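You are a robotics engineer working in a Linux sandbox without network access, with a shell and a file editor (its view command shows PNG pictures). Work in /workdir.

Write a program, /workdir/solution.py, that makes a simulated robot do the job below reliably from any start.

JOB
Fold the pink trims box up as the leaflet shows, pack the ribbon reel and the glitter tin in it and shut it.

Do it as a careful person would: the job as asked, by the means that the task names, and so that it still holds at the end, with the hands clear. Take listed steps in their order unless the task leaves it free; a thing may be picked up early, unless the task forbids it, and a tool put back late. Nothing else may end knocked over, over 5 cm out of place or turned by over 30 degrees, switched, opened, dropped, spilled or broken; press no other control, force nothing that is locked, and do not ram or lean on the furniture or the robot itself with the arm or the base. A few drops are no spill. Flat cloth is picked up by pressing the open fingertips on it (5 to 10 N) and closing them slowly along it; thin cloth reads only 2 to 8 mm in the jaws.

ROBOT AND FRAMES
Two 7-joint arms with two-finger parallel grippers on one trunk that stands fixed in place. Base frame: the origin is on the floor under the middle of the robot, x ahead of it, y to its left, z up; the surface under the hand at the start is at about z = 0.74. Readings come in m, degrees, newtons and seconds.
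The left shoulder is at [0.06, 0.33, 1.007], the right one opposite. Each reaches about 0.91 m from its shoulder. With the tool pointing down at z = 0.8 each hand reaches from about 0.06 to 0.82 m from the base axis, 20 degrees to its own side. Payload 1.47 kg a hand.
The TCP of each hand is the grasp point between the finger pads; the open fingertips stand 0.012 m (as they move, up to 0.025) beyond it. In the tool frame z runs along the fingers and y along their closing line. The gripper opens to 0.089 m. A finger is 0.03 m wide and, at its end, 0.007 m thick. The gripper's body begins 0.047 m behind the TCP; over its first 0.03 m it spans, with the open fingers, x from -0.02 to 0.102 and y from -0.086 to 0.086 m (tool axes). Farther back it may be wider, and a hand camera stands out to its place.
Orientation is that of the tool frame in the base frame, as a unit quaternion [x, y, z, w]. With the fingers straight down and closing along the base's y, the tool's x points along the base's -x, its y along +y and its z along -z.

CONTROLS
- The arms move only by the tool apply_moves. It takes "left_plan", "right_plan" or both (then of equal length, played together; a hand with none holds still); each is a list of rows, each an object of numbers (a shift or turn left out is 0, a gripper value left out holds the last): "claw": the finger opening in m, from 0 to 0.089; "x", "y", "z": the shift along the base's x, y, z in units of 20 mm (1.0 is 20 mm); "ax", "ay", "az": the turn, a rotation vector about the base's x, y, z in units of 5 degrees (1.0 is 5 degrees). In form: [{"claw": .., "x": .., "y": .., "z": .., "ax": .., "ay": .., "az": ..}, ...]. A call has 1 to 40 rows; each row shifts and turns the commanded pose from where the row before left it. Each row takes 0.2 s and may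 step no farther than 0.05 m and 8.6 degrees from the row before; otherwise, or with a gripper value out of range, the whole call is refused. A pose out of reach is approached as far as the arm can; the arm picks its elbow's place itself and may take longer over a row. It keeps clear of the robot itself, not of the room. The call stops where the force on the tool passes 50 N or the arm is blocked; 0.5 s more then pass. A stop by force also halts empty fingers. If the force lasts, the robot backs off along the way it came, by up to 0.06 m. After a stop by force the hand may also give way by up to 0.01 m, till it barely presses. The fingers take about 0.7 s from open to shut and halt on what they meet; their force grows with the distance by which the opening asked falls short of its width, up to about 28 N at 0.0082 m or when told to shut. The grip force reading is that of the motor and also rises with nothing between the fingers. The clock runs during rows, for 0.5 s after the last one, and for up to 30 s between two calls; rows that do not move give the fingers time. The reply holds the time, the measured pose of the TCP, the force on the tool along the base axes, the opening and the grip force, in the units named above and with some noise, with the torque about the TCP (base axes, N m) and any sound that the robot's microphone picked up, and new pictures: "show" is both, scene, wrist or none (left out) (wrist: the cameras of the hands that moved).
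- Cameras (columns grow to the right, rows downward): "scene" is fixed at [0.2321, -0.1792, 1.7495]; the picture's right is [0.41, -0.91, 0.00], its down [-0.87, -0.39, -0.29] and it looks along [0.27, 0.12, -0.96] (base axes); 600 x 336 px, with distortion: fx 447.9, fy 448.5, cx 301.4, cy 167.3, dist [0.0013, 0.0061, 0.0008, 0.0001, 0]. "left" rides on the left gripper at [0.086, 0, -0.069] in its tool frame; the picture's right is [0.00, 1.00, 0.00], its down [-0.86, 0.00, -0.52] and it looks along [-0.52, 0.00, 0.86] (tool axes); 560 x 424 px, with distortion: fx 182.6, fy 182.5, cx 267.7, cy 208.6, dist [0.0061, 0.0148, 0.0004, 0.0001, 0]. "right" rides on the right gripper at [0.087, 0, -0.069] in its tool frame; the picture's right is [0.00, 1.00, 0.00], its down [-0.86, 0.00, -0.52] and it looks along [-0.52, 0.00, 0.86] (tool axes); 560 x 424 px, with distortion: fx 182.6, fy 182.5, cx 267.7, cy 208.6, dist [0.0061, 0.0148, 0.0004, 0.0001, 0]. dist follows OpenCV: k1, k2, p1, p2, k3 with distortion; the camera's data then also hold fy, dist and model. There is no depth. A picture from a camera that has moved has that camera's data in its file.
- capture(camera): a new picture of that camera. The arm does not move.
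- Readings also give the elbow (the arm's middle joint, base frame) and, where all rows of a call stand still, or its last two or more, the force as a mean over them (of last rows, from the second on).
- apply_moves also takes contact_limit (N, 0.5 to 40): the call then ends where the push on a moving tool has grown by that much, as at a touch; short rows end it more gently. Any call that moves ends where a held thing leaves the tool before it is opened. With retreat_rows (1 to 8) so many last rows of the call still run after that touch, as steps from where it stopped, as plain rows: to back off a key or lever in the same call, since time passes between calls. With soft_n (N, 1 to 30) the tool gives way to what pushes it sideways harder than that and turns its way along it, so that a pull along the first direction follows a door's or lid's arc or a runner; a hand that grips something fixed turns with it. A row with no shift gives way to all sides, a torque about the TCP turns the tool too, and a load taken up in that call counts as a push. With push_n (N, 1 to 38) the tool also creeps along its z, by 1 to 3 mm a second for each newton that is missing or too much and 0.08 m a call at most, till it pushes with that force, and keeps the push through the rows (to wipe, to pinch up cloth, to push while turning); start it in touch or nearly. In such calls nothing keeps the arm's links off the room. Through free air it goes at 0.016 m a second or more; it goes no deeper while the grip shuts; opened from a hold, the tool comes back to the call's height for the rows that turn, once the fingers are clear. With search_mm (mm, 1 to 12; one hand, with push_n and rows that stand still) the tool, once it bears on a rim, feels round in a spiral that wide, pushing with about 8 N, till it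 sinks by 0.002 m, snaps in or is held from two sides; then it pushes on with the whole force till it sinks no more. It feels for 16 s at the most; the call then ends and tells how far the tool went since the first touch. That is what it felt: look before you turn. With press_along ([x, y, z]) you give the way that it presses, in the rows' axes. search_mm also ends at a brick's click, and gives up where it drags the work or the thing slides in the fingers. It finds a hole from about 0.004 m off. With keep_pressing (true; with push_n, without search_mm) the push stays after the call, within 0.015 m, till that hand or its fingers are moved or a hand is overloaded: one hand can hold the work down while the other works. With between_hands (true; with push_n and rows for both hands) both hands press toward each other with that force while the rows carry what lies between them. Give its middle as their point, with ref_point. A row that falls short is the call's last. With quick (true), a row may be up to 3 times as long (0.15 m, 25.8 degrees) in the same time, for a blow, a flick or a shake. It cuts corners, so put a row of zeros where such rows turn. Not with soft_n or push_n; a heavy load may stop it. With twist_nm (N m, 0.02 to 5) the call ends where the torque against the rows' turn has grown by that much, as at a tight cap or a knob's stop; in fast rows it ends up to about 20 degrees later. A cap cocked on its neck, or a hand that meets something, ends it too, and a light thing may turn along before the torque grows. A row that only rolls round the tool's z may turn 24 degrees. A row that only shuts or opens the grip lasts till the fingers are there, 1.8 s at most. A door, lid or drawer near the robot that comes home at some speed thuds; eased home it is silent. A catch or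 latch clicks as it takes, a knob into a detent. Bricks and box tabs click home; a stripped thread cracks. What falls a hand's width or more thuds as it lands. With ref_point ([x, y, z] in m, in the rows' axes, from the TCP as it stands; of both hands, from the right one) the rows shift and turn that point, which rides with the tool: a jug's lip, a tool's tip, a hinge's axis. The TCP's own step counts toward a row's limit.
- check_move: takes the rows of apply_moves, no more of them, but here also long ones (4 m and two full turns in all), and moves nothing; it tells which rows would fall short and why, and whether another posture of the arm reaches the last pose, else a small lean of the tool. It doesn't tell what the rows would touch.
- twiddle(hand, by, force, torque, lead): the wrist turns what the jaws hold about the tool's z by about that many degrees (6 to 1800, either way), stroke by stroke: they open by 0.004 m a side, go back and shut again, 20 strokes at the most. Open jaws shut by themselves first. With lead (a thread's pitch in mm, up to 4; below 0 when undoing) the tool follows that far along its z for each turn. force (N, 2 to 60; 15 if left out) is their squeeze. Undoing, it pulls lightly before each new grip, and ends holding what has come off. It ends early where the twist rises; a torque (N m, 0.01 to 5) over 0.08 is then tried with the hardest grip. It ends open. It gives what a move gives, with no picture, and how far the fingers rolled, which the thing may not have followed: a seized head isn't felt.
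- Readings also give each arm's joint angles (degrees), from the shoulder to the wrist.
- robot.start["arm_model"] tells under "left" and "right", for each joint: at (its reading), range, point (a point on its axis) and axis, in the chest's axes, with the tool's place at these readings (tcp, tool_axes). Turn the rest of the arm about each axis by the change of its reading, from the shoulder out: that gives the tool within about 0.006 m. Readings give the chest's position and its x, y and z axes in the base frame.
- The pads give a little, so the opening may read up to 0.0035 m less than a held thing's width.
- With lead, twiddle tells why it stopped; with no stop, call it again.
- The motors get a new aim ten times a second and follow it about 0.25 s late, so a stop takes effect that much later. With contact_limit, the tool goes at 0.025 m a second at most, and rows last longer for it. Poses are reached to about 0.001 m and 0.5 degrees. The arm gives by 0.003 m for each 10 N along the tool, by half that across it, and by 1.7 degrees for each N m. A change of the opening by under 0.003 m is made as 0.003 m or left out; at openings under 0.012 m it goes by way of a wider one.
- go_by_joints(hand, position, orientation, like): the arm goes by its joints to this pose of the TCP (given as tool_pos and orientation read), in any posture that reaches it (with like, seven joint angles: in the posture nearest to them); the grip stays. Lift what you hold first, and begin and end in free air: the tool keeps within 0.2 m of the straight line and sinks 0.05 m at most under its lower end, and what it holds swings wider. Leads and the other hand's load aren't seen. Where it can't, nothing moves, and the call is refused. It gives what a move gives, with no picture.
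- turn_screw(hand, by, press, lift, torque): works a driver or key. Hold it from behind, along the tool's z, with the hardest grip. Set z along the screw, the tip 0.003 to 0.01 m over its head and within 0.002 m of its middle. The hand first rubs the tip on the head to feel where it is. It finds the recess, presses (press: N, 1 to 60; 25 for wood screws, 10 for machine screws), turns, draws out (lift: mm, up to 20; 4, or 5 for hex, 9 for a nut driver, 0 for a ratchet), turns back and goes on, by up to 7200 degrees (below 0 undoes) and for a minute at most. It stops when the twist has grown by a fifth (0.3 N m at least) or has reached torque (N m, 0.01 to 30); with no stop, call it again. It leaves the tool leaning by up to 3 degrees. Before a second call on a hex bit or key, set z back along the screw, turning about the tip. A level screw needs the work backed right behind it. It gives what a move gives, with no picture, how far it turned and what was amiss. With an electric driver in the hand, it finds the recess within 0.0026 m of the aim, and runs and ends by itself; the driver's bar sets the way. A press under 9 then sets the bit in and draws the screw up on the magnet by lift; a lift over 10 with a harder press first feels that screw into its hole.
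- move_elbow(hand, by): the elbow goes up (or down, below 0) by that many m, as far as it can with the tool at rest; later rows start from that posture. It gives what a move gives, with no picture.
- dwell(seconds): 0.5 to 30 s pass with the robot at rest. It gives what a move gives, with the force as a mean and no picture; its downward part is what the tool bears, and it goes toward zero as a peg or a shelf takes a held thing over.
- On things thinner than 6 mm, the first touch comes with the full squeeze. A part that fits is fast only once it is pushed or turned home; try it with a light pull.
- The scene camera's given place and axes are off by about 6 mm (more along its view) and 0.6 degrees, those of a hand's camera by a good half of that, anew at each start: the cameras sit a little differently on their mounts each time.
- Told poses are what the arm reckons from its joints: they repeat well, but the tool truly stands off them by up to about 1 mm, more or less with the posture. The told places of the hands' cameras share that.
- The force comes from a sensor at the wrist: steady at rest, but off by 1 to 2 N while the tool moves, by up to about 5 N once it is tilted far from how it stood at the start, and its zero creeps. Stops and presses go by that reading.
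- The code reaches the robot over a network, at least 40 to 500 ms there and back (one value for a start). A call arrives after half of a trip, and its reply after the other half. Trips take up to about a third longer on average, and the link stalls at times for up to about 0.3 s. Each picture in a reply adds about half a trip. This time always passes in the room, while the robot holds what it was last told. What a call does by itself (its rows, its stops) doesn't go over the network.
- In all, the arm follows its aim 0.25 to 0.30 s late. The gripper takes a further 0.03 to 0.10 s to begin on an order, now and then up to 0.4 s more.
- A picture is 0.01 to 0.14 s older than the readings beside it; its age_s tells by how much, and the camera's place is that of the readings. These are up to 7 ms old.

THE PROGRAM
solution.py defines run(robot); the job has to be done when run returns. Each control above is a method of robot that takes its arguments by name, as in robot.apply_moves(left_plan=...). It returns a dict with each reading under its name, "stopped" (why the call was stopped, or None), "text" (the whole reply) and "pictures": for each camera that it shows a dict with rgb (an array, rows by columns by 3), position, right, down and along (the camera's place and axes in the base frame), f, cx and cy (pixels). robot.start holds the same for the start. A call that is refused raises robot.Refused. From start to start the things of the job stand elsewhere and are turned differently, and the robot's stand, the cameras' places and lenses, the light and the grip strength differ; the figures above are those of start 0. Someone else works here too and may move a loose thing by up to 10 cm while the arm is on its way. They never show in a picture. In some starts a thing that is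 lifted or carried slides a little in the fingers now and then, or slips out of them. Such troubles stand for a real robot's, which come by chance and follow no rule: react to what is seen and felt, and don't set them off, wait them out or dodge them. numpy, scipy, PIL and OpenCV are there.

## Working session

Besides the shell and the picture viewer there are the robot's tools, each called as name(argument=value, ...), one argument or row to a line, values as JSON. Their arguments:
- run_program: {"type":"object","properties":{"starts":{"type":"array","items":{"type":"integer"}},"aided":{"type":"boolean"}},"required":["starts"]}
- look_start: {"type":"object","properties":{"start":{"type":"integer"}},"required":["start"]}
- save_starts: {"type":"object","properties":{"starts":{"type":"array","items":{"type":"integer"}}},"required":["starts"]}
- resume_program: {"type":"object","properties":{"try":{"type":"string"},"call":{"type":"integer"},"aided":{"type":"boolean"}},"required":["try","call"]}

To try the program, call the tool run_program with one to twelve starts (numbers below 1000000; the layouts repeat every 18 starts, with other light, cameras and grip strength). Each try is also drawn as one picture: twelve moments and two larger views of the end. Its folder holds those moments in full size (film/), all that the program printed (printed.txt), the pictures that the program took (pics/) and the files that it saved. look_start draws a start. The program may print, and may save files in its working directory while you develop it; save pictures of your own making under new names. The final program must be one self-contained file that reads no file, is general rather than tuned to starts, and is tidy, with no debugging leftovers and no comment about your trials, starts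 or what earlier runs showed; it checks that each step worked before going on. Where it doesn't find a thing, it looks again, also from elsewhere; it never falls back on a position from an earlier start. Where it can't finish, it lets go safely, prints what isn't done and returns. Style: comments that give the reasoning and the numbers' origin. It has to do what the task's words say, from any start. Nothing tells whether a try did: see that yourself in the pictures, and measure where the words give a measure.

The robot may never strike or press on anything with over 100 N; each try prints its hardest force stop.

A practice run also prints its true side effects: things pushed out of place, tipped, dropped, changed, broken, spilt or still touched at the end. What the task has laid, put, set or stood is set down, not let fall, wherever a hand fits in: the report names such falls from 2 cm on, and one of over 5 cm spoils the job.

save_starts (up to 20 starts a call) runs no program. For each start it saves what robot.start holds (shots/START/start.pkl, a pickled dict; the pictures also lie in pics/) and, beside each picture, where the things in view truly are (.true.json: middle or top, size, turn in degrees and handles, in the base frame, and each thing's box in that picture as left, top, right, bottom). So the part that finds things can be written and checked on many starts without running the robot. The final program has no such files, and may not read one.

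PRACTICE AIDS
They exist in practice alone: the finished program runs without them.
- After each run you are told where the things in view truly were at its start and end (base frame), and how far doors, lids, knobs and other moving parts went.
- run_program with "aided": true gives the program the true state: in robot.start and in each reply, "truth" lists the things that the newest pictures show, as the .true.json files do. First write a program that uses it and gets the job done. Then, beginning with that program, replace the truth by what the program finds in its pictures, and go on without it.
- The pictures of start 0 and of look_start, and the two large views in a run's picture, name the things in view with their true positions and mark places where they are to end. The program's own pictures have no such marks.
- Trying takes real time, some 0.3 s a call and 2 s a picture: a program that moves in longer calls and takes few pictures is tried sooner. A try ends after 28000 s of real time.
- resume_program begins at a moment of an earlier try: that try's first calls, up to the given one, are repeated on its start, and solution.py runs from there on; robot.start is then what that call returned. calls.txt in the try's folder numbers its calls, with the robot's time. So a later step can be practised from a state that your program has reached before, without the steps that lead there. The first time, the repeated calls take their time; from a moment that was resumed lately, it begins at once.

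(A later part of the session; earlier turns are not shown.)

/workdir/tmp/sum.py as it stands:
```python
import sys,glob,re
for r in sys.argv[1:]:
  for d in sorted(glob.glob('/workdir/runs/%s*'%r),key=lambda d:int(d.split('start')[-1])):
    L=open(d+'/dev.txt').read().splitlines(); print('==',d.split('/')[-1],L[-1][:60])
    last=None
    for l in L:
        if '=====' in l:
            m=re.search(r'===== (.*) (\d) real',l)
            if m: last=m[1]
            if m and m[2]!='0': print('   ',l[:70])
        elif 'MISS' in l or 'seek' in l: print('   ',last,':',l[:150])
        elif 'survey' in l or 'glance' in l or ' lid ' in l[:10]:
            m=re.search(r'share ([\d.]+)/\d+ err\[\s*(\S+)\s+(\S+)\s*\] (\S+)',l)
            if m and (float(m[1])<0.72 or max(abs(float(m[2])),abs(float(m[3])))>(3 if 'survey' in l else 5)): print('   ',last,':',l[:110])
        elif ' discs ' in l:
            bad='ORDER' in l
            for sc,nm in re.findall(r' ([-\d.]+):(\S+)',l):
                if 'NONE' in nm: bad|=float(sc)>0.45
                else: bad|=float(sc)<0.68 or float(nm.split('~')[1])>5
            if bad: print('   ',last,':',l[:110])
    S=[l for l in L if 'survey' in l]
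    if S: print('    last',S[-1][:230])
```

run_program(
  starts=[2,4,6,7,10,11,13,14,15,16,17,0],
  aided=true,
)

```text
start 2: the program ran to its end; ended at 937 s after 416 calls; force stops 0; side effects: none; picture: runs/062_start2/film.png
truly, at the start (base frame, m): pink trims box middle [0.459, -0.156, 0.741], turned 169.0 degrees; ribbon reel middle [0.476, 0.114, 0.755], turned -115.0 degrees; pink trims box inside top [0.458, -0.157, 0.743], turned 169.0 degrees; glitter tin middle [0.557, 0.076, 0.754], turned -115.0 degrees; ribbon board middle [0.517, 0.095, 0.743], turned -115.0 degrees; pink trims box back wall middle [0.44, -0.252, 0.741], turned to -0.0 degrees (shut 90.0, open 0.0); pink trims box inner wall middle [0.488, -0.001, 0.741], turned to -0.0 degrees (shut 90.0, open 0.0); pink trims box right back ear middle [0.325, -0.229, 0.741], turned to 0.0 degrees (shut 90.0, open 0.0); pink trims box lid middle [0.423, -0.343, 0.741], turned to 0.0 degrees (shut 90.0, open 0.0); pink trims box right side middle [0.343, -0.133, 0.741], turned to -0.0 degrees (shut 90.0, open 0.0); pink trims box right lid wing middle [0.317, -0.327, 0.741], turned to 0.0 degrees (shut 90.0, open 0.0); pink trims box wall top middle [0.483, -0.03, 0.741], turned to -0.0 degrees (shut 90.0, open 0.0); pink trims box left back ear middle [0.556, -0.273, 0.741], turned to 0.0 degrees (shut 90.0, open 0.0); pink trims box front wall middle [0.477, -0.059, 0.741], turned to -0.0 degrees (shut 90.0, open 0.0); pink trims box left lid wing middle [0.528, -0.366, 0.741], turned to 0.0 degrees (shut 90.0, open 0.0); pink trims box left side middle [0.575, -0.178, 0.741], turned to -0.0 degrees (shut 90.0, open 0.0)
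truly, at the end (base frame, m): pink trims box middle [0.462, -0.078, 0.741], turned 178.0 degrees; ribbon board middle [0.517, 0.095, 0.743], turned -115.0 degrees; pink trims box wall top middle [0.464, -0.009, 0.795], turned to 81.8 degrees (shut 90.0, open 0.0); pink trims box front wall middle [0.464, -0.006, 0.768], turned to 89.5 degrees (shut 90.0, open 0.0)
truly, parts that move: pink trims box back wall turns from 90 (shut) to 0 (open) degrees: -0 at the start, -0.4 to 90.5 on the way, 87.8 at the end; pink trims box inner wall turns from 90 (shut) to 0 (open) degrees: -0 at the start, -0 to 109.2 on the way, 97.4 at the end; pink trims box right back ear turns from 90 (shut) to 0 (open) degrees: 0 at the start, 0 to 147.7 on the way, 89.5 at the end; pink trims box lid turns from 90 (shut) to 0 (open) degrees: 0 at the start, -0.1 to 94 on the way, 94 at the end; pink trims box right side turns from 90 (shut) to 0 (open) degrees: -0 at the start, -0 to 127.5 on the way, 89.6 at the end; pink trims box right lid wing turns from 90 (shut) to 0 (open) degrees: 0 at the start, 0 to 172 on the way, 98.1 at the end; pink trims box wall top turns from 90 (shut) to 0 (open) degrees: -0 at the start, -0 to 97 on the way, 81.8 at the end; pink trims box left back ear turns from 90 (shut) to 0 (open) degrees: 0 at the start, 0 to 154.6 on the way, 89.5 at the end
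The box is folded, packed and shut.

start 4: the program ran to its end; ended at 1051 s after 459 calls; force stops 0; side effects: none; picture: runs/062_start4/film.png
truly, at the start (base frame, m): pink trims box middle [0.578, -0.284, 0.741], turned 177.0 degrees; ribbon reel middle [0.566, 0.013, 0.755], turned 99.0 degrees; pink trims box inside top [0.578, -0.286, 0.743], turned 177.0 degrees; glitter tin middle [0.477, -0.001, 0.754], turned 99.0 degrees; ribbon board middle [0.521, 0.006, 0.743], turned 99.0 degrees; pink trims box inner wall middle [0.585, -0.127, 0.741], turned to -0.0 degrees (shut 90.0, open 0.0); pink trims box right side middle [0.46, -0.278, 0.741], turned to -0.0 degrees (shut 90.0, open 0.0); pink trims box right front ear middle [0.465, -0.181, 0.741], turned to -0.0 degrees (shut 90.0, open 0.0); pink trims box wall top middle [0.584, -0.156, 0.741], turned to -0.0 degrees (shut 90.0, open 0.0); pink trims box right back ear middle [0.455, -0.376, 0.741], turned to 0.0 degrees (shut 90.0, open 0.0); pink trims box front wall middle [0.582, -0.186, 0.741], turned to -0.0 degrees (shut 90.0, open 0.0); pink trims box right lid wing middle [0.461, -0.473, 0.741], turned to 0.0 degrees (shut 90.0, open 0.0); pink trims box back wall middle [0.573, -0.382, 0.741], turned to -0.0 degrees (shut 90.0, open 0.0); pink trims box left front ear middle [0.7, -0.192, 0.741], turned to -0.0 degrees (shut 90.0, open 0.0); pink trims box lid middle [0.568, -0.475, 0.741], turned to 0.0 degrees (shut 90.0, open 0.0)
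truly, at the end (base frame, m): pink trims box middle [0.534, -0.141, 0.741], turned 178.0 degrees
truly, parts that move: pink trims box inner wall turns from 90 (shut) to 0 (open) degrees: -0 at the start, -0 to 108.8 on the way, 96.5 at the end; pink trims box right side turns from 90 (shut) to 0 (open) degrees: -0 at the start, -0 to 128.8 on the way, 89.7 at the end; pink trims box right front ear turns from 90 (shut) to 0 (open) degrees: -0 at the start, -0 to 136 on the way, 89.6 at the end; pink trims box wall top turns from 90 (shut) to 0 (open) degrees: -0 at the start, -0 to 97 on the way, 82.6 at the end; pink trims box right back ear turns from 90 (shut) to 0 (open) degrees: 0 at the start, 0 to 152.5 on the way, 89.5 at the end; pink trims box front wall turns from 90 (shut) to 0 (open) degrees: -0 at the start, -0 to 89.9 on the way, 89.5 at the end; pink trims box right lid wing turns from 90 (shut) to 0 (open) degrees: 0 at the start, 0 to 172 on the way, 98.3 at the end; pink trims box back wall turns from 90 (shut) to 0 (open) degrees: -0 at the start, -0.5 to 90.5 on the way, 87.8 at the end
The box is folded, packed and shut.

start 6: the program ran to its end; ended at 1296 s after 552 calls; force stops 0; side effects: none; picture: runs/062_start6/film.png
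truly, at the start (base frame, m): pink trims box middle [0.525, -0.113, 0.741], turned -157.0 degrees; ribbon reel middle [0.597, 0.185, 0.755], turned 18.0 degrees; pink trims box inside top [0.525, -0.115, 0.743], turned -157.0 degrees; glitter tin middle [0.569, 0.271, 0.754], turned 18.0 degrees; ribbon board middle [0.583, 0.228, 0.743], turned 18.0 degrees; pink trims box inner wall middle [0.464, 0.032, 0.741], turned to -0.0 degrees (shut 90.0, open 0.0); pink trims box right front ear middle [0.378, -0.069, 0.741], turned to -0.0 degrees (shut 90.0, open 0.0); pink trims box right side middle [0.416, -0.159, 0.741], turned to -0.0 degrees (shut 90.0, open 0.0); pink trims box wall top middle [0.475, 0.005, 0.741], turned to -0.0 degrees (shut 90.0, open 0.0); pink trims box left front ear middle [0.596, 0.022, 0.741], turned to -0.0 degrees (shut 90.0, open 0.0); pink trims box front wall middle [0.487, -0.023, 0.741], turned to -0.0 degrees (shut 90.0, open 0.0); pink trims box right back ear middle [0.454, -0.249, 0.741], turned to 0.0 degrees (shut 90.0, open 0.0); pink trims box back wall middle [0.563, -0.204, 0.741], turned to -0.0 degrees (shut 90.0, open 0.0); pink trims box right lid wing middle [0.501, -0.334, 0.741], turned to 0.0 degrees (shut 90.0, open 0.0); pink trims box left side middle [0.634, -0.068, 0.741], turned to -0.0 degrees (shut 90.0, open 0.0); pink trims box lid middle [0.599, -0.29, 0.741], turned to 0.0 degrees (shut 90.0, open 0.0)
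truly, at the end (base frame, m): pink trims box middle [0.531, -0.051, 0.741], turned 180.0 degrees; ribbon reel middle [0.495, -0.046, 0.752], turned 43.0 degrees; pink trims box inside top [0.531, -0.052, 0.743], turned 180.0 degrees; glitter tin middle [0.565, -0.048, 0.751], turned 39.0 degrees; ribbon board middle [0.583, 0.228, 0.743], turned 18.0 degrees; pink trims box wall top middle [0.531, 0.018, 0.795], turned to 81.9 degrees (shut 90.0, open 0.0)
truly, parts that move: pink trims box inner wall turns from 90 (shut) to 0 (open) degrees: -0 at the start, -0 to 109.4 on the way, 97.2 at the end; pink trims box right front ear turns from 90 (shut) to 0 (open) degrees: -0 at the start, -0 to 143.4 on the way, 89.6 at the end; pink trims box right side turns from 90 (shut) to 0 (open) degrees: -0 at the start, -0 to 127.9 on the way, 89.6 at the end; pink trims box wall top turns from 90 (shut) to 0 (open) degrees: -0 at the start, -0 to 97.3 on the way, 81.9 at the end; pink trims box left front ear turns from 90 (shut) to 0 (open) degrees: -0 at the start, -0 to 134.3 on the way, 89.6 at the end; pink trims box front wall turns from 90 (shut) to 0 (open) degrees: -0 at the start, -0 to 89.9 on the way, 89.5 at the end; pink trims box right back ear turns from 90 (shut) to 0 (open) degrees: 0 at the start, 0 to 153.3 on the way, 89.1 at the end; pink trims box back wall turns from 90 (shut) to 0 (open) degrees: -0 at the start, -0.1 to 90.5 on the way, 46.6 at the end
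While trying to roll the inner wall over: the holding hand met something on its way down.
While trying to shut the lid: the right hand was stopped: out of reach.
While trying to shut the lid: the flap or a wing landed on a wall.
While trying to shut the lid: the flap or a wing landed on a wall.
While trying to shut the lid: the flap or a wing landed on a wall.
Stopped: dev stop. Not done: shut the lid.

start 7: the program ran to its end; ended at 681 s after 328 calls; force stops 0; side effects: none; picture: runs/062_start7/film.png
truly, at the start (base frame, m): pink trims box middle [0.526, -0.184, 0.741], turned -178.0 degrees; ribbon reel middle [0.478, 0.13, 0.755], turned 138.0 degrees; pink trims box inside top [0.526, -0.186, 0.743], turned -178.0 degrees; glitter tin middle [0.418, 0.063, 0.754], turned 138.0 degrees; ribbon board middle [0.448, 0.096, 0.743], turned 138.0 degrees; pink trims box right side middle [0.408, -0.188, 0.741], turned to -0.0 degrees (shut 90.0, open 0.0); pink trims box right back ear middle [0.412, -0.286, 0.741], turned to 0.0 degrees (shut 90.0, open 0.0); pink trims box right front ear middle [0.405, -0.091, 0.741], turned to -0.0 degrees (shut 90.0, open 0.0); pink trims box inner wall middle [0.521, -0.027, 0.741], turned to -0.0 degrees (shut 90.0, open 0.0); pink trims box back wall middle [0.53, -0.282, 0.741], turned to -0.0 degrees (shut 90.0, open 0.0); pink trims box front wall middle [0.523, -0.086, 0.741], turned to -0.0 degrees (shut 90.0, open 0.0); pink trims box wall top middle [0.522, -0.056, 0.741], turned to -0.0 degrees (shut 90.0, open 0.0); pink trims box right lid wing middle [0.426, -0.382, 0.741], turned to 0.0 degrees (shut 90.0, open 0.0); pink trims box lid middle [0.533, -0.375, 0.741], turned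 to 0.0 degrees (shut 90.0, open 0.0); pink trims box left side middle [0.644, -0.18, 0.741], turned to -0.0 degrees (shut 90.0, open 0.0); pink trims box left back ear middle [0.648, -0.277, 0.741], turned to 0.0 degrees (shut 90.0, open 0.0)
truly, at the end (base frame, m): pink trims box middle [0.466, -0.122, 0.742], turned 160.0 degrees; ribbon reel middle [0.478, 0.13, 0.755], turned 138.0 degrees; pink trims box inside top [0.465, -0.123, 0.743], turned 160.0 degrees; glitter tin middle [0.418, 0.063, 0.754], turned 138.0 degrees; pink trims box lid flap middle [0.37, -0.384, 0.742], turned to 0.2 degrees (shut 90.0, open 0.0); pink trims box right lid wing middle [0.308, -0.271, 0.759], turned to 61.1 degrees (shut 90.0, open 0.0); ribbon board middle [0.448, 0.096, 0.743], turned 138.0 degrees; pink trims box lid middle [0.4, -0.301, 0.741], turned to 0.0 degrees (shut 90.0, open 0.0); pink trims box left lid wing middle [0.499, -0.341, 0.742], turned to 0.2 degrees (shut 90.0, open 0.0)
truly, parts that move: pink trims box right side turns from 90 (shut) to 0 (open) degrees: -0 at the start, -0 to 126.8 on the way, 89.2 at the end; pink trims box right back ear turns from 90 (shut) to 0 (open) degrees: 0 at the start, 0 to 152.1 on the way, 88 at the end; pink trims box right front ear turns from 90 (shut) to 0 (open) degrees: -0 at the start, -0 to 139.1 on the way, 89.6 at the end; pink trims box inner wall turns from 90 (shut) to 0 (open) degrees: -0 at the start, -0 to 109.5 on the way, 97.8 at the end; pink trims box back wall turns from 90 (shut) to 0 (open) degrees: -0 at the start, -0.3 to 0.1 on the way, -0 at the end; pink trims box front wall turns from 90 (shut) to 0 (open) degrees: -0 at the start, -0 to 90 on the way, 89.5 at the end; pink trims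 box wall top turns from 90 (shut) to 0 (open) degrees: -0 at the start, -0 to 96.8 on the way, 81.4 at the end; pink trims box right lid wing turns from 90 (shut) to 0 (open) degrees: 0 at the start, 0 to 116.6 on the way, 61.1 at the end
While trying to fold up the right lid wing: the left hand was stopped: out of reach.
While trying to fold up the right lid wing: the left hand was stopped: out of reach.
While trying to fold up the right lid wing: the left hand was stopped: out of reach.
While trying to fold up the right lid wing: the left hand was stopped: out of reach.
Stopped: dev stop. Not done: fold up the right lid wing; fold up the left lid wing; fold up the lid flap; pack the ribbon reel; pack the glitter tin; shut the lid.

start 10: the program ran to its end; ended at 1198 s after 491 calls; force stops 0; side effects: none; picture: runs/062_start10/film.png
truly, at the start (base frame, m): pink trims box middle [0.507, -0.191, 0.741], turned -161.0 degrees; ribbon reel middle [0.436, 0.077, 0.755], turned -39.0 degrees; pink trims box inside top [0.508, -0.193, 0.743], turned -161.0 degrees; glitter tin middle [0.493, 0.147, 0.754], turned -39.0 degrees; pink trims box right side middle [0.395, -0.23, 0.741], turned to -0.0 degrees (shut 90.0, open 0.0); ribbon board middle [0.465, 0.112, 0.743], turned -39.0 degrees; pink trims box right back ear middle [0.427, -0.322, 0.741], turned to 0.0 degrees (shut 90.0, open 0.0); pink trims box back wall middle [0.539, -0.284, 0.741], turned to -0.0 degrees (shut 90.0, open 0.0); pink trims box right front ear middle [0.364, -0.138, 0.741], turned to -0.0 degrees (shut 90.0, open 0.0); pink trims box front wall middle [0.475, -0.098, 0.741], turned to -0.0 degrees (shut 90.0, open 0.0); pink trims box inner wall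 middle [0.455, -0.042, 0.741], turned to -0.0 degrees (shut 90.0, open 0.0); pink trims box right lid wing middle [0.469, -0.41, 0.741], turned to 0.0 degrees (shut 90.0, open 0.0); pink trims box wall top middle [0.465, -0.07, 0.741], turned to -0.0 degrees (shut 90.0, open 0.0); pink trims box lid middle [0.569, -0.372, 0.741], turned to 0.0 degrees (shut 90.0, open 0.0); pink trims box left side middle [0.619, -0.153, 0.741], turned to -0.0 degrees (shut 90.0, open 0.0); pink trims box left front ear middle [0.587, -0.06, 0.741], turned to -0.0 degrees (shut 90.0, open 0.0)
truly, at the end (base frame, m): pink trims box middle [0.484, -0.066, 0.741], turned 180.0 degrees; ribbon board middle [0.465, 0.112, 0.743], turned -39.0 degrees; pink trims box wall top middle [0.485, 0.002, 0.795], turned to 82.5 degrees (shut 90.0, open 0.0); pink trims box front wall middle [0.485, 0.006, 0.768], turned to 89.5 degrees (shut 90.0, open 0.0)
truly, parts that move: pink trims box right side turns from 90 (shut) to 0 (open) degrees: -0 at the start, -0 to 130.2 on the way, 89.7 at the end; pink trims box right back ear turns from 90 (shut) to 0 (open) degrees: 0 at the start, 0 to 153.9 on the way, 89.5 at the end; pink trims box back wall turns from 90 (shut) to 0 (open) degrees: -0 at the start, -0.8 to 90.5 on the way, 87.8 at the end; pink trims box right front ear turns from 90 (shut) to 0 (open) degrees: -0 at the start, -0 to 138.2 on the way, 89.6 at the end; pink trims box front wall turns from 90 (shut) to 0 (open) degrees: -0 at the start, -0 to 90 on the way, 89.5 at the end; pink trims box inner wall turns from 90 (shut) to 0 (open) degrees: -0 at the start, -0 to 109.1 on the way, 96.6 at the end; pink trims box right lid wing turns from 90 (shut) to 0 (open)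 degrees: 0 at the start, 0 to 172 on the way, 98.7 at the end; pink trims box wall top turns from 90 (shut) to 0 (open) degrees: -0 at the start, -0 to 94.3 on the way, 82.5 at the end
While trying to roll the inner wall over: the inner wall did not come home.
The box is folded, packed and shut.

start 11: the program ran to its end; ended at 1185 s after 499 calls; force stops 0; side effects: none; picture: runs/062_start11/film.png
truly, at the start (base frame, m): pink trims box middle [0.605, -0.119, 0.741], turned -169.0 degrees; ribbon reel middle [0.497, 0.221, 0.755], turned -174.0 degrees; pink trims box inside top [0.605, -0.121, 0.743], turned -169.0 degrees; glitter tin middle [0.506, 0.131, 0.754], turned -174.0 degrees; pink trims box right side middle [0.489, -0.142, 0.741], turned to -0.0 degrees (shut 90.0, open 0.0); pink trims box right front ear middle [0.47, -0.046, 0.741], turned to -0.0 degrees (shut 90.0, open 0.0); pink trims box right back ear middle [0.508, -0.238, 0.741], turned to 0.0 degrees (shut 90.0, open 0.0); ribbon board middle [0.501, 0.176, 0.743], turned -174.0 degrees; pink trims box front wall middle [0.586, -0.022, 0.741], turned to -0.0 degrees (shut 90.0, open 0.0); pink trims box back wall middle [0.624, -0.215, 0.741], turned to -0.0 degrees (shut 90.0, open 0.0); pink trims box wall top middle [0.58, 0.007, 0.741], turned to -0.0 degrees (shut 90.0, open 0.0); pink trims box right lid wing middle [0.538, -0.331, 0.741], turned to 0.0 degrees (shut 90.0, open 0.0); pink trims box inner wall middle [0.574, 0.036, 0.741], turned to 0.0 degrees (shut 90.0, open 0.0); pink trims box lid middle [0.643, -0.306, 0.741], turned to 0.0 degrees (shut 90.0, open 0.0); pink trims box left side middle [0.721, -0.096, 0.741], turned to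 -0.0 degrees (shut 90.0, open 0.0); pink trims box left front ear middle [0.701, 0.0, 0.741], turned to -0.0 degrees (shut 90.0, open 0.0)
truly, at the end (base frame, m): ribbon board middle [0.501, 0.176, 0.743], turned -174.0 degrees
truly, parts that move: pink trims box right side turns from 90 (shut) to 0 (open) degrees: -0 at the start, -0 to 126.5 on the way, 89.7 at the end; pink trims box right front ear turns from 90 (shut) to 0 (open) degrees: -0 at the start, -0 to 138.3 on the way, 89.6 at the end; pink trims box right back ear turns from 90 (shut) to 0 (open) degrees: 0 at the start, 0 to 144.5 on the way, 89.5 at the end; pink trims box front wall turns from 90 (shut) to 0 (open) degrees: -0 at the start, -0 to 90 on the way, 89.5 at the end; pink trims box back wall turns from 90 (shut) to 0 (open) degrees: -0 at the start, -0.9 to 90.5 on the way, 87.8 at the end; pink trims box wall top turns from 90 (shut) to 0 (open) degrees: -0 at the start, -0 to 97 on the way, 82.3 at the end; pink trims box right lid wing turns from 90 (shut) to 0 (open) degrees: 0 at the start, 0 to 172 on the way, 98.4 at the end; pink trims box inner wall turns from 90 (shut) to 0 (open) degrees: 0 at the start, 0 to 110 on the way, 96.8 at the end
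While trying to fold up a side: the finger found no edge to lift.
While trying to fold up a side: no posture of the arms reaches there.
The box is folded, packed and shut.

start 13: the program ran to its end; ended at 1038 s after 460 calls; force stops 0; side effects: none; picture: runs/062_start13/film.png
truly, at the start (base frame, m): pink trims box middle [0.448, -0.21, 0.741], turned 174.0 degrees; ribbon reel middle [0.542, 0.099, 0.755], turned 43.0 degrees; pink trims box inside top [0.448, -0.212, 0.743], turned 174.0 degrees; glitter tin middle [0.48, 0.165, 0.754], turned 43.0 degrees; ribbon board middle [0.511, 0.132, 0.743], turned 43.0 degrees; pink trims box right back ear middle [0.32, -0.293, 0.741], turned to 0.0 degrees (shut 90.0, open 0.0); pink trims box back wall middle [0.437, -0.308, 0.741], turned to -0.0 degrees (shut 90.0, open 0.0); pink trims box right side middle [0.331, -0.197, 0.741], turned to -0.0 degrees (shut 90.0, open 0.0); pink trims box right lid wing middle [0.32, -0.391, 0.741], turned to 0.0 degrees (shut 90.0, open 0.0); pink trims box lid middle [0.427, -0.4, 0.741], turned to 0.0 degrees (shut 90.0, open 0.0); pink trims box inner wall middle [0.466, -0.053, 0.741], turned to 0.0 degrees (shut 90.0, open 0.0); pink trims box right front ear middle [0.342, -0.1, 0.741], turned to -0.0 degrees (shut 90.0, open 0.0); pink trims box front wall middle [0.459, -0.112, 0.741], turned to -0.0 degrees (shut 90.0, open 0.0); pink trims box left back ear middle [0.554, -0.32, 0.741], turned to 0.0 degrees (shut 90.0, open 0.0); pink trims box wall top middle [0.463, -0.083, 0.741], turned to -0.0 degrees (shut 90.0, open 0.0); pink trims box left side middle [0.566, -0.223, 0.741], turned to -0.0 degrees (shut 90.0, open 0.0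)
truly, at the end (base frame, m): ribbon board middle [0.511, 0.132, 0.743], turned 43.0 degrees; pink trims box wall top middle [0.448, 0.013, 0.795], turned to 82.2 degrees (shut 90.0, open 0.0); pink trims box front wall middle [0.448, 0.016, 0.768], turned to 89.5 degrees (shut 90.0, open 0.0); pink trims box inner wall middle [0.448, 0.009, 0.769], turned to 96.9 degrees (shut 90.0, open 0.0); pink trims box lid flap middle [0.448, 0.005, 0.768], turned to 85.6 degrees (shut 90.0, open 0.0)
truly, parts that move: pink trims box right back ear turns from 90 (shut) to 0 (open) degrees: 0 at the start, 0 to 149.5 on the way, 89.5 at the end; pink trims box back wall turns from 90 (shut) to 0 (open) degrees: -0 at the start, -0.1 to 90.5 on the way, 87.8 at the end; pink trims box right side turns from 90 (shut) to 0 (open) degrees: -0 at the start, -0 to 128.7 on the way, 89.6 at the end; pink trims box right lid wing turns from 90 (shut) to 0 (open) degrees: 0 at the start, 0 to 172 on the way, 98.5 at the end; pink trims box lid turns from 90 (shut) to 0 (open) degrees: 0 at the start, -0.1 to 94.2 on the way, 94.2 at the end; pink trims box inner wall turns from 90 (shut) to 0 (open) degrees: 0 at the start, 0 to 108.5 on the way, 96.9 at the end; pink trims box right front ear turns from 90 (shut) to 0 (open) degrees: -0 at the start, -0 to 138.1 on the way, 89.6 at the end; pink trims box front wall turns from 90 (shut) to 0 (open) degrees: -0 at the start, -0 to 89.9 on the way, 89.5 at the end
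While trying to roll the inner wall over: the holding hand met something on its way down.
While trying to roll the inner wall over: the holding hand met something on its way down.
While trying to roll the inner wall over: the holding hand met something on its way down.
The box is folded, packed and shut.

start 14: the program ran to its end; ended at 998 s after 452 calls; force stops 0; side effects: none; picture: runs/062_start14/film.png
truly, at the start (base frame, m): pink trims box middle [0.48, -0.197, 0.741], turned -141.0 degrees; ribbon reel middle [0.492, 0.206, 0.755], turned -147.0 degrees; pink trims box inside top [0.481, -0.199, 0.743], turned -141.0 degrees; glitter tin middle [0.541, 0.131, 0.754], turned -147.0 degrees; pink trims box back wall middle [0.542, -0.273, 0.741], turned to -0.0 degrees (shut 90.0, open 0.0); pink trims box lid middle [0.601, -0.345, 0.741], turned to 0.0 degrees (shut 90.0, open 0.0); pink trims box right back ear middle [0.451, -0.347, 0.741], turned to 0.0 degrees (shut 90.0, open 0.0); pink trims box right lid wing middle [0.52, -0.416, 0.741], turned to 0.0 degrees (shut 90.0, open 0.0); pink trims box left back ear middle [0.633, -0.198, 0.741], turned to 0.0 degrees (shut 90.0, open 0.0); pink trims box right side middle [0.389, -0.272, 0.741], turned to 0.0 degrees (shut 90.0, open 0.0); pink trims box left lid wing middle [0.686, -0.28, 0.741], turned to 0.0 degrees (shut 90.0, open 0.0); pink trims box left side middle [0.572, -0.123, 0.741], turned to -0.0 degrees (shut 90.0, open 0.0); pink trims box lid flap middle [0.657, -0.414, 0.741], turned to 0.0 degrees (shut 90.0, open 0.0); ribbon board middle [0.517, 0.168, 0.743], turned -147.0 degrees; pink trims box front wall middle [0.418, -0.121, 0.741], turned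 to -0.0 degrees (shut 90.0, open 0.0); pink trims box right front ear middle [0.327, -0.196, 0.741], turned to -0.0 degrees (shut 90.0, open 0.0)
truly, at the end (base frame, m): pink trims box middle [0.482, -0.07, 0.741], turned -180.0 degrees; ribbon board middle [0.517, 0.168, 0.743], turned -147.0 degrees; pink trims box wall top middle [0.482, -0.002, 0.795], turned to 82.3 degrees (shut 90.0, open 0.0); pink trims box front wall middle [0.482, 0.002, 0.768], turned to 89.5 degrees (shut 90.0, open 0.0)
truly, parts that move: pink trims box back wall turns from 90 (shut) to 0 (open) degrees: -0 at the start, -0.3 to 90.5 on the way, 87.8 at the end; pink trims box lid turns from 90 (shut) to 0 (open) degrees: 0 at the start, -0.1 to 94.3 on the way, 94.3 at the end; pink trims box right back ear turns from 90 (shut) to 0 (open) degrees: 0 at the start, 0 to 153.9 on the way, 89.5 at the end; pink trims box right lid wing turns from 90 (shut) to 0 (open) degrees: 0 at the start, 0 to 172 on the way, 97.4 at the end; pink trims box left back ear turns from 90 (shut) to 0 (open) degrees: 0 at the start, 0 to 152.1 on the way, 89.5 at the end; pink trims box right side turns from 90 (shut) to 0 (open) degrees: 0 at the start, 0 to 129.7 on the way, 89.6 at the end; pink trims box left lid wing turns from 90 (shut) to 0 (open) degrees: 0 at the start, 0 to 172 on the way, 97.8 at the end; pink trims box left side turns from 90 (shut) to 0 (open) degrees: -0 at the start, -0 to 130.5 on the way, 89.6 at the end
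While trying to shut the lid: the flap or a wing landed on a wall.
The box is folded, packed and shut.

start 15: the program ran to its end; ended at 1129 s after 471 calls; force stops 0; side effects: none; picture: runs/062_start15/film.png
truly, at the start (base frame, m): pink trims box middle [0.506, -0.178, 0.741], turned 147.0 degrees; ribbon reel middle [0.537, 0.198, 0.755], turned 134.0 degrees; pink trims box inside top [0.505, -0.18, 0.743], turned 147.0 degrees; glitter tin middle [0.473, 0.135, 0.754], turned 134.0 degrees; ribbon board middle [0.505, 0.167, 0.743], turned 134.0 degrees; pink trims box right front ear middle [0.461, -0.032, 0.741], turned to -0.0 degrees (shut 90.0, open 0.0); pink trims box right back ear middle [0.354, -0.195, 0.741], turned to 0.0 degrees (shut 90.0, open 0.0); pink trims box back wall middle [0.452, -0.26, 0.741], turned to -0.0 degrees (shut 90.0, open 0.0); pink trims box right side middle [0.407, -0.113, 0.741], turned to -0.0 degrees (shut 90.0, open 0.0); pink trims box inner wall middle [0.592, -0.046, 0.741], turned to -0.0 degrees (shut 90.0, open 0.0); pink trims box right lid wing middle [0.31, -0.282, 0.741], turned to 0.0 degrees (shut 90.0, open 0.0); pink trims box lid middle [0.401, -0.338, 0.741], turned to 0.0 degrees (shut 90.0, open 0.0); pink trims box wall top middle [0.576, -0.071, 0.741], turned to -0.0 degrees (shut 90.0, open 0.0); pink trims box front wall middle [0.56, -0.096, 0.741], turned to -0.0 degrees (shut 90.0, open 0.0); pink trims box left back ear middle [0.551, -0.324, 0.741], turned to 0.0 degrees (shut 90.0, open 0.0); pink trims box left side middle [0.605, -0.243, 0.741], turned to -0.0 degrees (shut 90.0, open 0.0)
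truly, at the end (base frame, m): pink trims box middle [0.514, -0.029, 0.741], turned 179.0 degrees; ribbon board middle [0.505, 0.167, 0.743], turned 134.0 degrees; pink trims box wall top middle [0.515, 0.039, 0.795], turned to 82.7 degrees (shut 90.0, open 0.0); pink trims box front wall middle [0.515, 0.042, 0.768], turned to 89.5 degrees (shut 90.0, open 0.0); pink trims box inner wall middle [0.515, 0.035, 0.769], turned to 96.5 degrees (shut 90.0, open 0.0); pink trims box lid flap middle [0.515, 0.031, 0.767], turned to 85.4 degrees (shut 90.0, open 0.0)
truly, parts that move: pink trims box right front ear turns from 90 (shut) to 0 (open) degrees: -0 at the start, -0 to 145.9 on the way, 89.6 at the end; pink trims box right back ear turns from 90 (shut) to 0 (open) degrees: 0 at the start, 0 to 151.8 on the way, 89.5 at the end; pink trims box back wall turns from 90 (shut) to 0 (open) degrees: -0 at the start, -0.1 to 90.5 on the way, 87.8 at the end; pink trims box right side turns from 90 (shut) to 0 (open) degrees: -0 at the start, -0 to 125.8 on the way, 89.7 at the end; pink trims box inner wall turns from 90 (shut) to 0 (open) degrees: -0 at the start, -0 to 109.4 on the way, 96.5 at the end; pink trims box right lid wing turns from 90 (shut) to 0 (open) degrees: 0 at the start, 0 to 172 on the way, 98.6 at the end; pink trims box lid turns from 90 (shut) to 0 (open) degrees: 0 at the start, -0.1 to 94.4 on the way, 94.4 at the end; pink trims box wall top turns from 90 (shut) to 0 (open) degrees: -0 at the start, -0 to 96.8 on the way, 82.7 at the end
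While trying to shut the lid: the flap or a wing landed on a wall.
The box is folded, packed and shut.

start 16: the program ran to its end; ended at 1243 s after 578 calls; force stops 0; side effects: none; picture: runs/062_start16/film.png
truly, at the start (base frame, m): pink trims box middle [0.576, -0.258, 0.741], turned -178.0 degrees; ribbon reel middle [0.553, 0.108, 0.755], turned -177.0 degrees; pink trims box inside top [0.576, -0.26, 0.743], turned -178.0 degrees; glitter tin middle [0.558, 0.018, 0.754], turned -177.0 degrees; pink trims box right back ear middle [0.461, -0.359, 0.741], turned to 0.0 degrees (shut 90.0, open 0.0); ribbon board middle [0.556, 0.063, 0.743], turned -177.0 degrees; pink trims box right lid wing middle [0.475, -0.456, 0.741], turned to 0.0 degrees (shut 90.0, open 0.0); pink trims box right side middle [0.458, -0.262, 0.741], turned to -0.0 degrees (shut 90.0, open 0.0); pink trims box back wall middle [0.579, -0.356, 0.741], turned to -0.0 degrees (shut 90.0, open 0.0); pink trims box lid middle [0.582, -0.449, 0.741], turned to 0.0 degrees (shut 90.0, open 0.0); pink trims box right front ear middle [0.455, -0.164, 0.741], turned to -0.0 degrees (shut 90.0, open 0.0); pink trims box inner wall middle [0.571, -0.101, 0.741], turned to -0.0 degrees (shut 90.0, open 0.0); pink trims box lid flap middle [0.584, -0.538, 0.741], turned to 0.0 degrees (shut 90.0, open 0.0); pink trims box wall top middle [0.572, -0.13, 0.741], turned to -0.0 degrees (shut 90.0, open 0.0); pink trims box front wall middle [0.573, -0.16, 0.741], turned to -0.0 degrees (shut 90.0, open 0.0); pink trims box left back ear middle [0.697, -0.352, 0.741], turned to 0.0 degrees (shut 90.0, open 0.0)
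truly, at the end (base frame, m): pink trims box middle [0.583, -0.169, 0.741], turned 159.0 degrees; ribbon reel middle [0.55, -0.154, 0.752], turned -178.0 degrees; pink trims box inside top [0.582, -0.171, 0.743], turned 159.0 degrees; glitter tin middle [0.619, -0.182, 0.751], turned -178.0 degrees; pink trims box right lid wing middle [0.471, -0.223, 0.851], turned to 96.5 degrees (shut 90.0, open 0.0); pink trims box lid flap middle [0.549, -0.255, 0.919], turned to 76.9 degrees (shut 90.0, open 0.0); pink trims box lid middle [0.543, -0.272, 0.847], turned to 40.2 degrees (shut 90.0, open 0.0)
truly, parts that move: pink trims box right back ear turns from 90 (shut) to 0 (open) degrees: 0 at the start, 0 to 151.2 on the way, 87.1 at the end; pink trims box right lid wing turns from 90 (shut) to 0 (open) degrees: 0 at the start, 0 to 172 on the way, 96.5 at the end; pink trims box right side turns from 90 (shut) to 0 (open) degrees: -0 at the start, -0 to 128.3 on the way, 89.7 at the end; pink trims box back wall turns from 90 (shut) to 0 (open) degrees: -0 at the start, -0.3 to 90.5 on the way, 47.2 at the end; pink trims box lid turns from 90 (shut) to 0 (open) degrees: 0 at the start, -0.1 to 73.8 on the way, 40.2 at the end; pink trims box right front ear turns from 90 (shut) to 0 (open) degrees: -0 at the start, -0 to 143.7 on the way, 89.6 at the end; pink trims box inner wall turns from 90 (shut) to 0 (open) degrees: -0 at the start, -0 to 108.3 on the way, 97.5 at the end; pink trims box lid flap turns from 90 (shut) to 0 (open) degrees: 0 at the start, 0 to 129.1 on the way, 76.9 at the end
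While trying to shut the lid: the flap or a wing landed on a wall.
While trying to shut the lid: the flap or a wing landed on a wall.
While trying to shut the lid: the flap or a wing landed on a wall.
While trying to shut the lid: the flap or a wing landed on a wall.
Stopped: dev stop. Not done: shut the lid.

start 17: the program ran to its end; ended at 687 s after 337 calls; force stops 0; side effects: none; picture: runs/062_start17/film.png
truly, at the start (base frame, m): pink trims box middle [0.339, -0.089, 0.741], turned 174.0 degrees; ribbon reel middle [0.481, 0.186, 0.755], turned 104.0 degrees; pink trims box inside top [0.339, -0.09, 0.743], turned 174.0 degrees; glitter tin middle [0.393, 0.165, 0.754], turned 104.0 degrees; pink trims box left side middle [0.457, -0.101, 0.741], turned to -0.0 degrees (shut 90.0, open 0.0); pink trims box left front ear middle [0.467, -0.004, 0.741], turned to -0.0 degrees (shut 90.0, open 0.0); pink trims box left back ear middle [0.446, -0.198, 0.741], turned to 0.0 degrees (shut 90.0, open 0.0); ribbon board middle [0.437, 0.175, 0.743], turned 104.0 degrees; pink trims box front wall middle [0.349, 0.009, 0.741], turned to -0.0 degrees (shut 90.0, open 0.0); pink trims box back wall middle [0.329, -0.186, 0.741], turned to -0.0 degrees (shut 90.0, open 0.0); pink trims box wall top middle [0.353, 0.039, 0.741], turned to -0.0 degrees (shut 90.0, open 0.0); pink trims box inner wall middle [0.356, 0.068, 0.741], turned to -0.0 degrees (shut 90.0, open 0.0); trims box leaflet middle [0.72, -0.001, 0.873], turned -75.0 degrees; pink trims box left lid wing middle [0.425, -0.293, 0.741], turned to 0.0 degrees (shut 90.0, open 0.0); pink trims box lid middle [0.319, -0.279, 0.741], turned to 0.0 degrees (shut 90.0, open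 0.0); pink trims box right side middle [0.222, -0.076, 0.741], turned to -0.0 degrees (shut 90.0, open 0.0)
truly, at the end (base frame, m): pink trims box middle [0.41, -0.104, 0.742], turned 180.0 degrees; ribbon reel middle [0.481, 0.186, 0.755], turned 104.0 degrees; pink trims box inside top [0.41, -0.106, 0.743], turned 180.0 degrees; glitter tin middle [0.393, 0.165, 0.754], turned 104.0 degrees; ribbon board middle [0.437, 0.175, 0.743], turned 104.0 degrees; pink trims box lid flap middle [0.409, -0.384, 0.742], turned to 0.2 degrees (shut 90.0, open 0.0); pink trims box right lid wing middle [0.312, -0.298, 0.759], turned to 59.0 degrees (shut 90.0, open 0.0); pink trims box lid middle [0.41, -0.295, 0.741], turned to 0.0 degrees (shut 90.0, open 0.0); pink trims box wall top middle [0.41, -0.035, 0.795], turned to 82.0 degrees (shut 90.0, open 0.0)
truly, parts that move: pink trims box left side turns from 90 (shut) to 0 (open) degrees: -0 at the start, -0 to 129.9 on the way, 88.8 at the end; pink trims box left front ear turns from 90 (shut) to 0 (open) degrees: -0 at the start, -0 to 138.1 on the way, 89.6 at the end; pink trims box left back ear turns from 90 (shut) to 0 (open) degrees: 0 at the start, 0 to 151.3 on the way, 86.9 at the end; pink trims box front wall turns from 90 (shut) to 0 (open) degrees: -0 at the start, -0 to 89.9 on the way, 89.5 at the end; pink trims box back wall turns from 90 (shut) to 0 (open) degrees: -0 at the start, -0.1 to 0.4 on the way, -0 at the end; pink trims box wall top turns from 90 (shut) to 0 (open) degrees: -0 at the start, -0 to 96.7 on the way, 82 at the end; pink trims box inner wall turns from 90 (shut) to 0 (open) degrees: -0 at the start, -0 to 109.1 on the way, 97.1 at the end; pink trims box left lid wing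 turns from 90 (shut) to 0 (open) degrees: 0 at the start, 0 to 0.3 on the way, 0.3 at the end
While trying to fold up the left side: the left hand was stopped: out of reach.
While trying to fold up the right lid wing: the left hand was stopped: out of reach.
While trying to fold up the right lid wing: the left hand was stopped: out of reach.
While trying to fold up the right lid wing: the left hand was stopped: out of reach.
While trying to fold up the right lid wing: the left hand was stopped: out of reach.
Stopped: dev stop. Not done: fold up the right lid wing; fold up the left lid wing; fold up the lid flap; pack the ribbon reel; pack the glitter tin; shut the lid.

start 0: the program ran to its end; ended at 1032 s after 422 calls; force stops 0; side effects: none; picture: runs/062_start0/film.png
truly, at the start (base frame, m): pink trims box middle [0.537, -0.191, 0.741], turned 168.0 degrees; ribbon reel middle [0.443, 0.145, 0.755], turned -130.0 degrees; pink trims box inside top [0.536, -0.193, 0.743], turned 168.0 degrees; glitter tin middle [0.512, 0.087, 0.754], turned -130.0 degrees; pink trims box left lid wing middle [0.6, -0.404, 0.741], turned to 0.0 degrees (shut 90.0, open 0.0); pink trims box lid middle [0.496, -0.378, 0.741], turned to 0.0 degrees (shut 90.0, open 0.0); pink trims box back wall middle [0.516, -0.287, 0.741], turned to -0.0 degrees (shut 90.0, open 0.0); pink trims box left back ear middle [0.631, -0.312, 0.741], turned to 0.0 degrees (shut 90.0, open 0.0); pink trims box lid flap middle [0.477, -0.465, 0.741], turned to 0.0 degrees (shut 90.0, open 0.0); pink trims box right lid wing middle [0.391, -0.359, 0.741], turned to 0.0 degrees (shut 90.0, open 0.0); pink trims box left side middle [0.652, -0.217, 0.741], turned to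 -0.0 degrees (shut 90.0, open 0.0); ribbon board middle [0.477, 0.116, 0.743], turned -130.0 degrees; pink trims box right back ear middle [0.4, -0.262, 0.741], turned to 0.0 degrees (shut 90.0, open 0.0); pink trims box right side middle [0.421, -0.166, 0.741], turned to -0.0 degrees (shut 90.0, open 0.0); trims box leaflet middle [0.807, -0.179, 0.873], turned -92.0 degrees; pink trims box right front ear middle [0.442, -0.071, 0.741], turned to -0.0 degrees (shut 90.0, open 0.0)
truly, at the end (base frame, m): ribbon board middle [0.477, 0.116, 0.743], turned -130.0 degrees; pink trims box wall top middle [0.492, 0.008, 0.795], turned to 81.1 degrees (shut 90.0, open 0.0); pink trims box front wall middle [0.492, 0.011, 0.768], turned to 89.5 degrees (shut 90.0, open 0.0); pink trims box inner wall middle [0.492, 0.004, 0.769], turned to 98.0 degrees (shut 90.0, open 0.0)
truly, parts that move: pink trims box left lid wing turns from 90 (shut) to 0 (open) degrees: 0 at the start, 0 to 172 on the way, 99 at the end; pink trims box lid turns from 90 (shut) to 0 (open) degrees: 0 at the start, -0.1 to 94.1 on the way, 94.1 at the end; pink trims box back wall turns from 90 (shut) to 0 (open) degrees: -0 at the start, -0.3 to 90.5 on the way, 87.8 at the end; pink trims box left back ear turns from 90 (shut) to 0 (open) degrees: 0 at the start, 0 to 152.8 on the way, 89.5 at the end; pink trims box lid flap turns from 90 (shut) to 0 (open) degrees: 0 at the start, 0 to 130 on the way, 85.7 at the end; pink trims box right lid wing turns from 90 (shut) to 0 (open) degrees: 0 at the start, 0 to 172 on the way, 98.8 at the end; pink trims box left side turns from 90 (shut) to 0 (open) degrees: -0 at the start, -0 to 131.1 on the way, 89.6 at the end; pink trims box right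 back ear turns from 90 (shut) to 0 (open) degrees: 0 at the start, 0 to 153.3 on the way, 89.5 at the end
The box is folded, packed and shut.
```

```bash
cd /workdir; python tmp/sum.py 062 | grep -v "^    last" | cut -c1-200
```

```text
== 062_start0 #422 ===== end real 1291 sim 1032
    pack the ribbon reel : #336 discs loose 2  0.88:reel~0.8 0.82:tin~5.2
    pack the ribbon reel : #345 glance 491 -61 179.3 share 0.71/102 err[ 1.4 -1. ] 0.1
    shut the lid : #379 glance 493 -63 179.4 share 0.70/148 err[0.3 0. ] 0.3
    shut the lid : #398 lid 493 -60 179.9 share 0.54/185 err[-1.5  2.6] 0.4 | FW=85/90 WT=80/81 IW=99/98 BW=92/90 lid=41/43 LF=74
== 062_start2 #416 ===== end real 1234 sim 937
    pack the ribbon reel : #331 discs loose 2  0.84:tin~20.2 0.84:reel~0.6
    pack the ribbon reel : #340 glance 460 -79 178.9 share 0.66/103 err[1.6 0.9] -0.0
    shut the lid : #393 lid 461 -78 179.0 share 0.48/165 err[1.1 3.9] 0.2 | FW=83/90 WT=80/82 IW=99/97 BW=94/90 lid=40/43 LF=77/7
== 062_start4 #459 ===== end real 1371 sim 1051
== 062_start6 #552 ===== end real 1619 sim 1296
    roll the inner wall over : #226 MISS the holding hand met something on its way down
    #231 ===== roll the inner wall over 1 real 756 sim 569
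    pack the ribbon reel : #361 glance 525 -77 157.6 share 0.66/112 err[ 1.  -1.5] -0.3
    shut the lid : #416 MISS the right hand was stopped: out of reach
    shut the lid : #430 survey 521 -86 156.2 share 0.85/866 err[-1.1  3.8] -0.7 | FW=80/90 WT=77/82 IW=98/97 BW=47/47 lid=34/34 L
    #430 ===== shut the lid 1 real 1338 sim 1012
    shut the lid : #446 survey 524 -19 180.1 share 0.88/375 err[0.8 4.2] 0.3 | FW=80/90 WT=80/82 IW=99/97 BW=44/46 lid=40/34 LF=7
    shut the lid : #468 MISS the flap or a wing landed on a wall
    #481 ===== shut the lid 2 real 1441 sim 1132
    shut the lid : #503 MISS the flap or a wing landed on a wall
    #516 ===== shut the lid 3 real 1515 sim 1208
    shut the lid : #538 MISS the flap or a wing landed on a wall
    #551 ===== shut the lid 4 real 1611 sim 1285
== 062_start7 #328 ===== end real 988 sim 680
    fold up the right lid wing : #262 MISS the left hand was stopped: out of reach
    #272 ===== fold up the right lid wing 1 real 833 sim 572
    fold up the right lid wing : #283 MISS the left hand was stopped: out of reach
    #289 ===== fold up the right lid wing 2 real 875 sim 602
    fold up the right lid wing : #302 MISS the left hand was stopped: out of reach
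    #310 ===== fold up the right lid wing 3 real 937 sim 645
    fold up the right lid wing : #321 MISS the left hand was stopped: out of reach
    #327 ===== fold up the right lid wing 4 real 983 sim 676
== 062_start10 #491 ===== end real 1452 sim 1198
    roll the inner wall over : #226 glance 486 -124 180.4 share 0.79/140 err[-0.7  5.9] 0.2
    roll the inner wall over : #246 MISS the inner wall did not come home
    #255 ===== roll the inner wall over 1 real 807 sim 595
    pack the glitter tin : #427 discs loose 1  0.91:tin~0.1 0.47:NONE(278,120)
    shut the lid : #467 lid 485 -73 180.1 share 0.52/196 err[0.7 2. ] 0.2 | FW=86/90 WT=81/82 IW=100/97 BW=91/90 lid=43/43 LF=75/
== 062_start11 #499 ===== end real 1425 sim 1185
    fold up a side : #45 MISS the finger found no edge to lift
    #53 ===== fold up a side 1 real 145 sim 116
    fold up a side : #54 MISS no posture of the arms reaches there
    #57 ===== fold up a side 2 real 153 sim 123
    fold up the right lid wing : #292 glance 560 -120 179.7 share 0.70/111 err[-1.   0.1] -0.4
    pack the ribbon reel : #407 glance 566 -16 179.4 share 0.61/101 err[ 0.3 -0.4] 0.0
    shut the lid : #475 lid 560 -53 180.2 share 0.71/271 err[-1.7 -3.1] -0.1 | FW=91/90 WT=85/82 IW=104/97 BW=86/90 lid=47/44 LF=
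== 062_start13 #460 ===== end real 1368 sim 1038
    roll the inner wall over : #206 MISS the holding hand met something on its way down
    #212 ===== roll the inner wall over 1 real 667 sim 464
    roll the inner wall over : #218 MISS the holding hand met something on its way down
    #224 ===== roll the inner wall over 2 real 689 sim 486
    roll the inner wall over : #230 MISS the holding hand met something on its way down
    #236 ===== roll the inner wall over 3 real 709 sim 507
    pack the ribbon reel : #375 discs loose 2  0.87:tin~6.4 0.79:reel~0.7
    pack the ribbon reel : #384 glance 451 -63 179.8 share 0.71/103 err[-0.7 -0.9] 0.1
    pack the ribbon reel : #393 survey 451 -60 179.8 share 0.91/398 err[-0.5 -4.3] -0.0 | FW=90/90 WT=81/82 IW=100/97 LF=71/76 RS=89/89 R
    pack the glitter tin : #396 discs loose 1  0.84:tin~5.4 0.56:NONE(651,70)
    pack the glitter tin : #400 discs close 1  0.83:tin~6.0
    pack the glitter tin : #414 survey 451 -60 179.9 share 0.91/409 err[-0.4 -4.6] 0.1 | FW=90/90 WT=81/82 IW=99/97 LF=71/76 RS=89/89 RLW
    shut the lid : #436 lid 452 -58 180.2 share 0.53/184 err[-0.7 -2.7] 0.0 | FW=90/90 WT=80/82 IW=99/97 BW=87/90 lid=47/44 LF=73
    shut the lid : #459 survey 449 -50 180.6 share 0.94/833 err[-0.7 -5. ] 0.2 | FW=89/90 WT=84/82 IW=103/97 BW=80/88 lid=96/94 L
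== 062_start14 #452 ===== end real 1309 sim 998
    pack the ribbon reel : #340 glance 480 -64 179.4 share 0.66/85 err[1.8 0.2] 0.1
    shut the lid : #394 lid 481 -61 179.7 share 0.66/229 err[0.4 2.2] 0.2 | FW=85/90 WT=79/82 IW=99/97 BW=93/90 lid=41/42 LF=74/7
    shut the lid : #398 MISS the flap or a wing landed on a wall
    #411 ===== shut the lid 1 real 1136 sim 833
    shut the lid : #429 lid 483 -75 179.7 share 0.79/258 err[-2.   8.1] 0.5 | FW=78/90 WT=79/82 IW=98/97 BW=90/81 lid=48/57 LF=73
== 062_start15 #471 ===== end real 1390 sim 1129
    pack the ribbon reel : #360 glance 509 -33 180.0 share 0.60/105 err[-0.9 -0.3] 0.0
    pack the glitter tin : #372 discs loose 1  0.83:tin~5.4 0.21:NONE(665,-47)
    shut the lid : #415 MISS the flap or a wing landed on a wall
    #427 ===== shut the lid 1 real 1243 sim 954
    shut the lid : #446 lid 512 -37 179.2 share 0.71/200 err[-0.6  4.8] 0.3 | FW=82/90 WT=89/83 IW=108/96 BW=86/81 lid=50/55 LF=7
== 062_start16 #578 ===== end real 1523 sim 1242
    fold up the left lid wing : #322 glance 578 -170 139.5 share 0.69/104 err[-3.1  1.8] -1.1
    pack the ribbon reel : #401 glance 578 -153 159.6 share 0.65/100 err[-0.4  0.1] -0.1
    pack the glitter tin : #422 glance 580 -155 159.3 share 0.67/87 err[-1.5  0.3] -0.3
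    shut the lid : #457 MISS the flap or a wing landed on a wall
    #471 ===== shut the lid 1 real 1304 sim 1011
    shut the lid : #492 MISS the flap or a wing landed on a wall
    #506 ===== shut the lid 2 real 1372 sim 1082
    shut the lid : #527 MISS the flap or a wing landed on a wall
    #541 ===== shut the lid 3 real 1440 sim 1154
    shut the lid : #562 MISS the flap or a wing landed on a wall
    #577 ===== shut the lid 4 real 1515 sim 1228
== 062_start17 #337 ===== end real 960 sim 687
    fold up the left side : #59 MISS the left hand was stopped: out of reach
    #65 ===== fold up the left side 1 real 199 sim 145
    fold up the right lid wing : #277 MISS the left hand was stopped: out of reach
    #285 ===== fold up the right lid wing 1 real 832 sim 593
    fold up the right lid wing : #296 MISS the left hand was stopped: out of reach
    #302 ===== fold up the right lid wing 2 real 873 sim 624
    fold up the right lid wing : #313 MISS the left hand was stopped: out of reach
    #319 ===== fold up the right lid wing 3 real 916 sim 654
    fold up the right lid wing : #330 MISS the left hand was stopped: out of reach
    #336 ===== fold up the right lid wing 4 real 957 sim 684
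```

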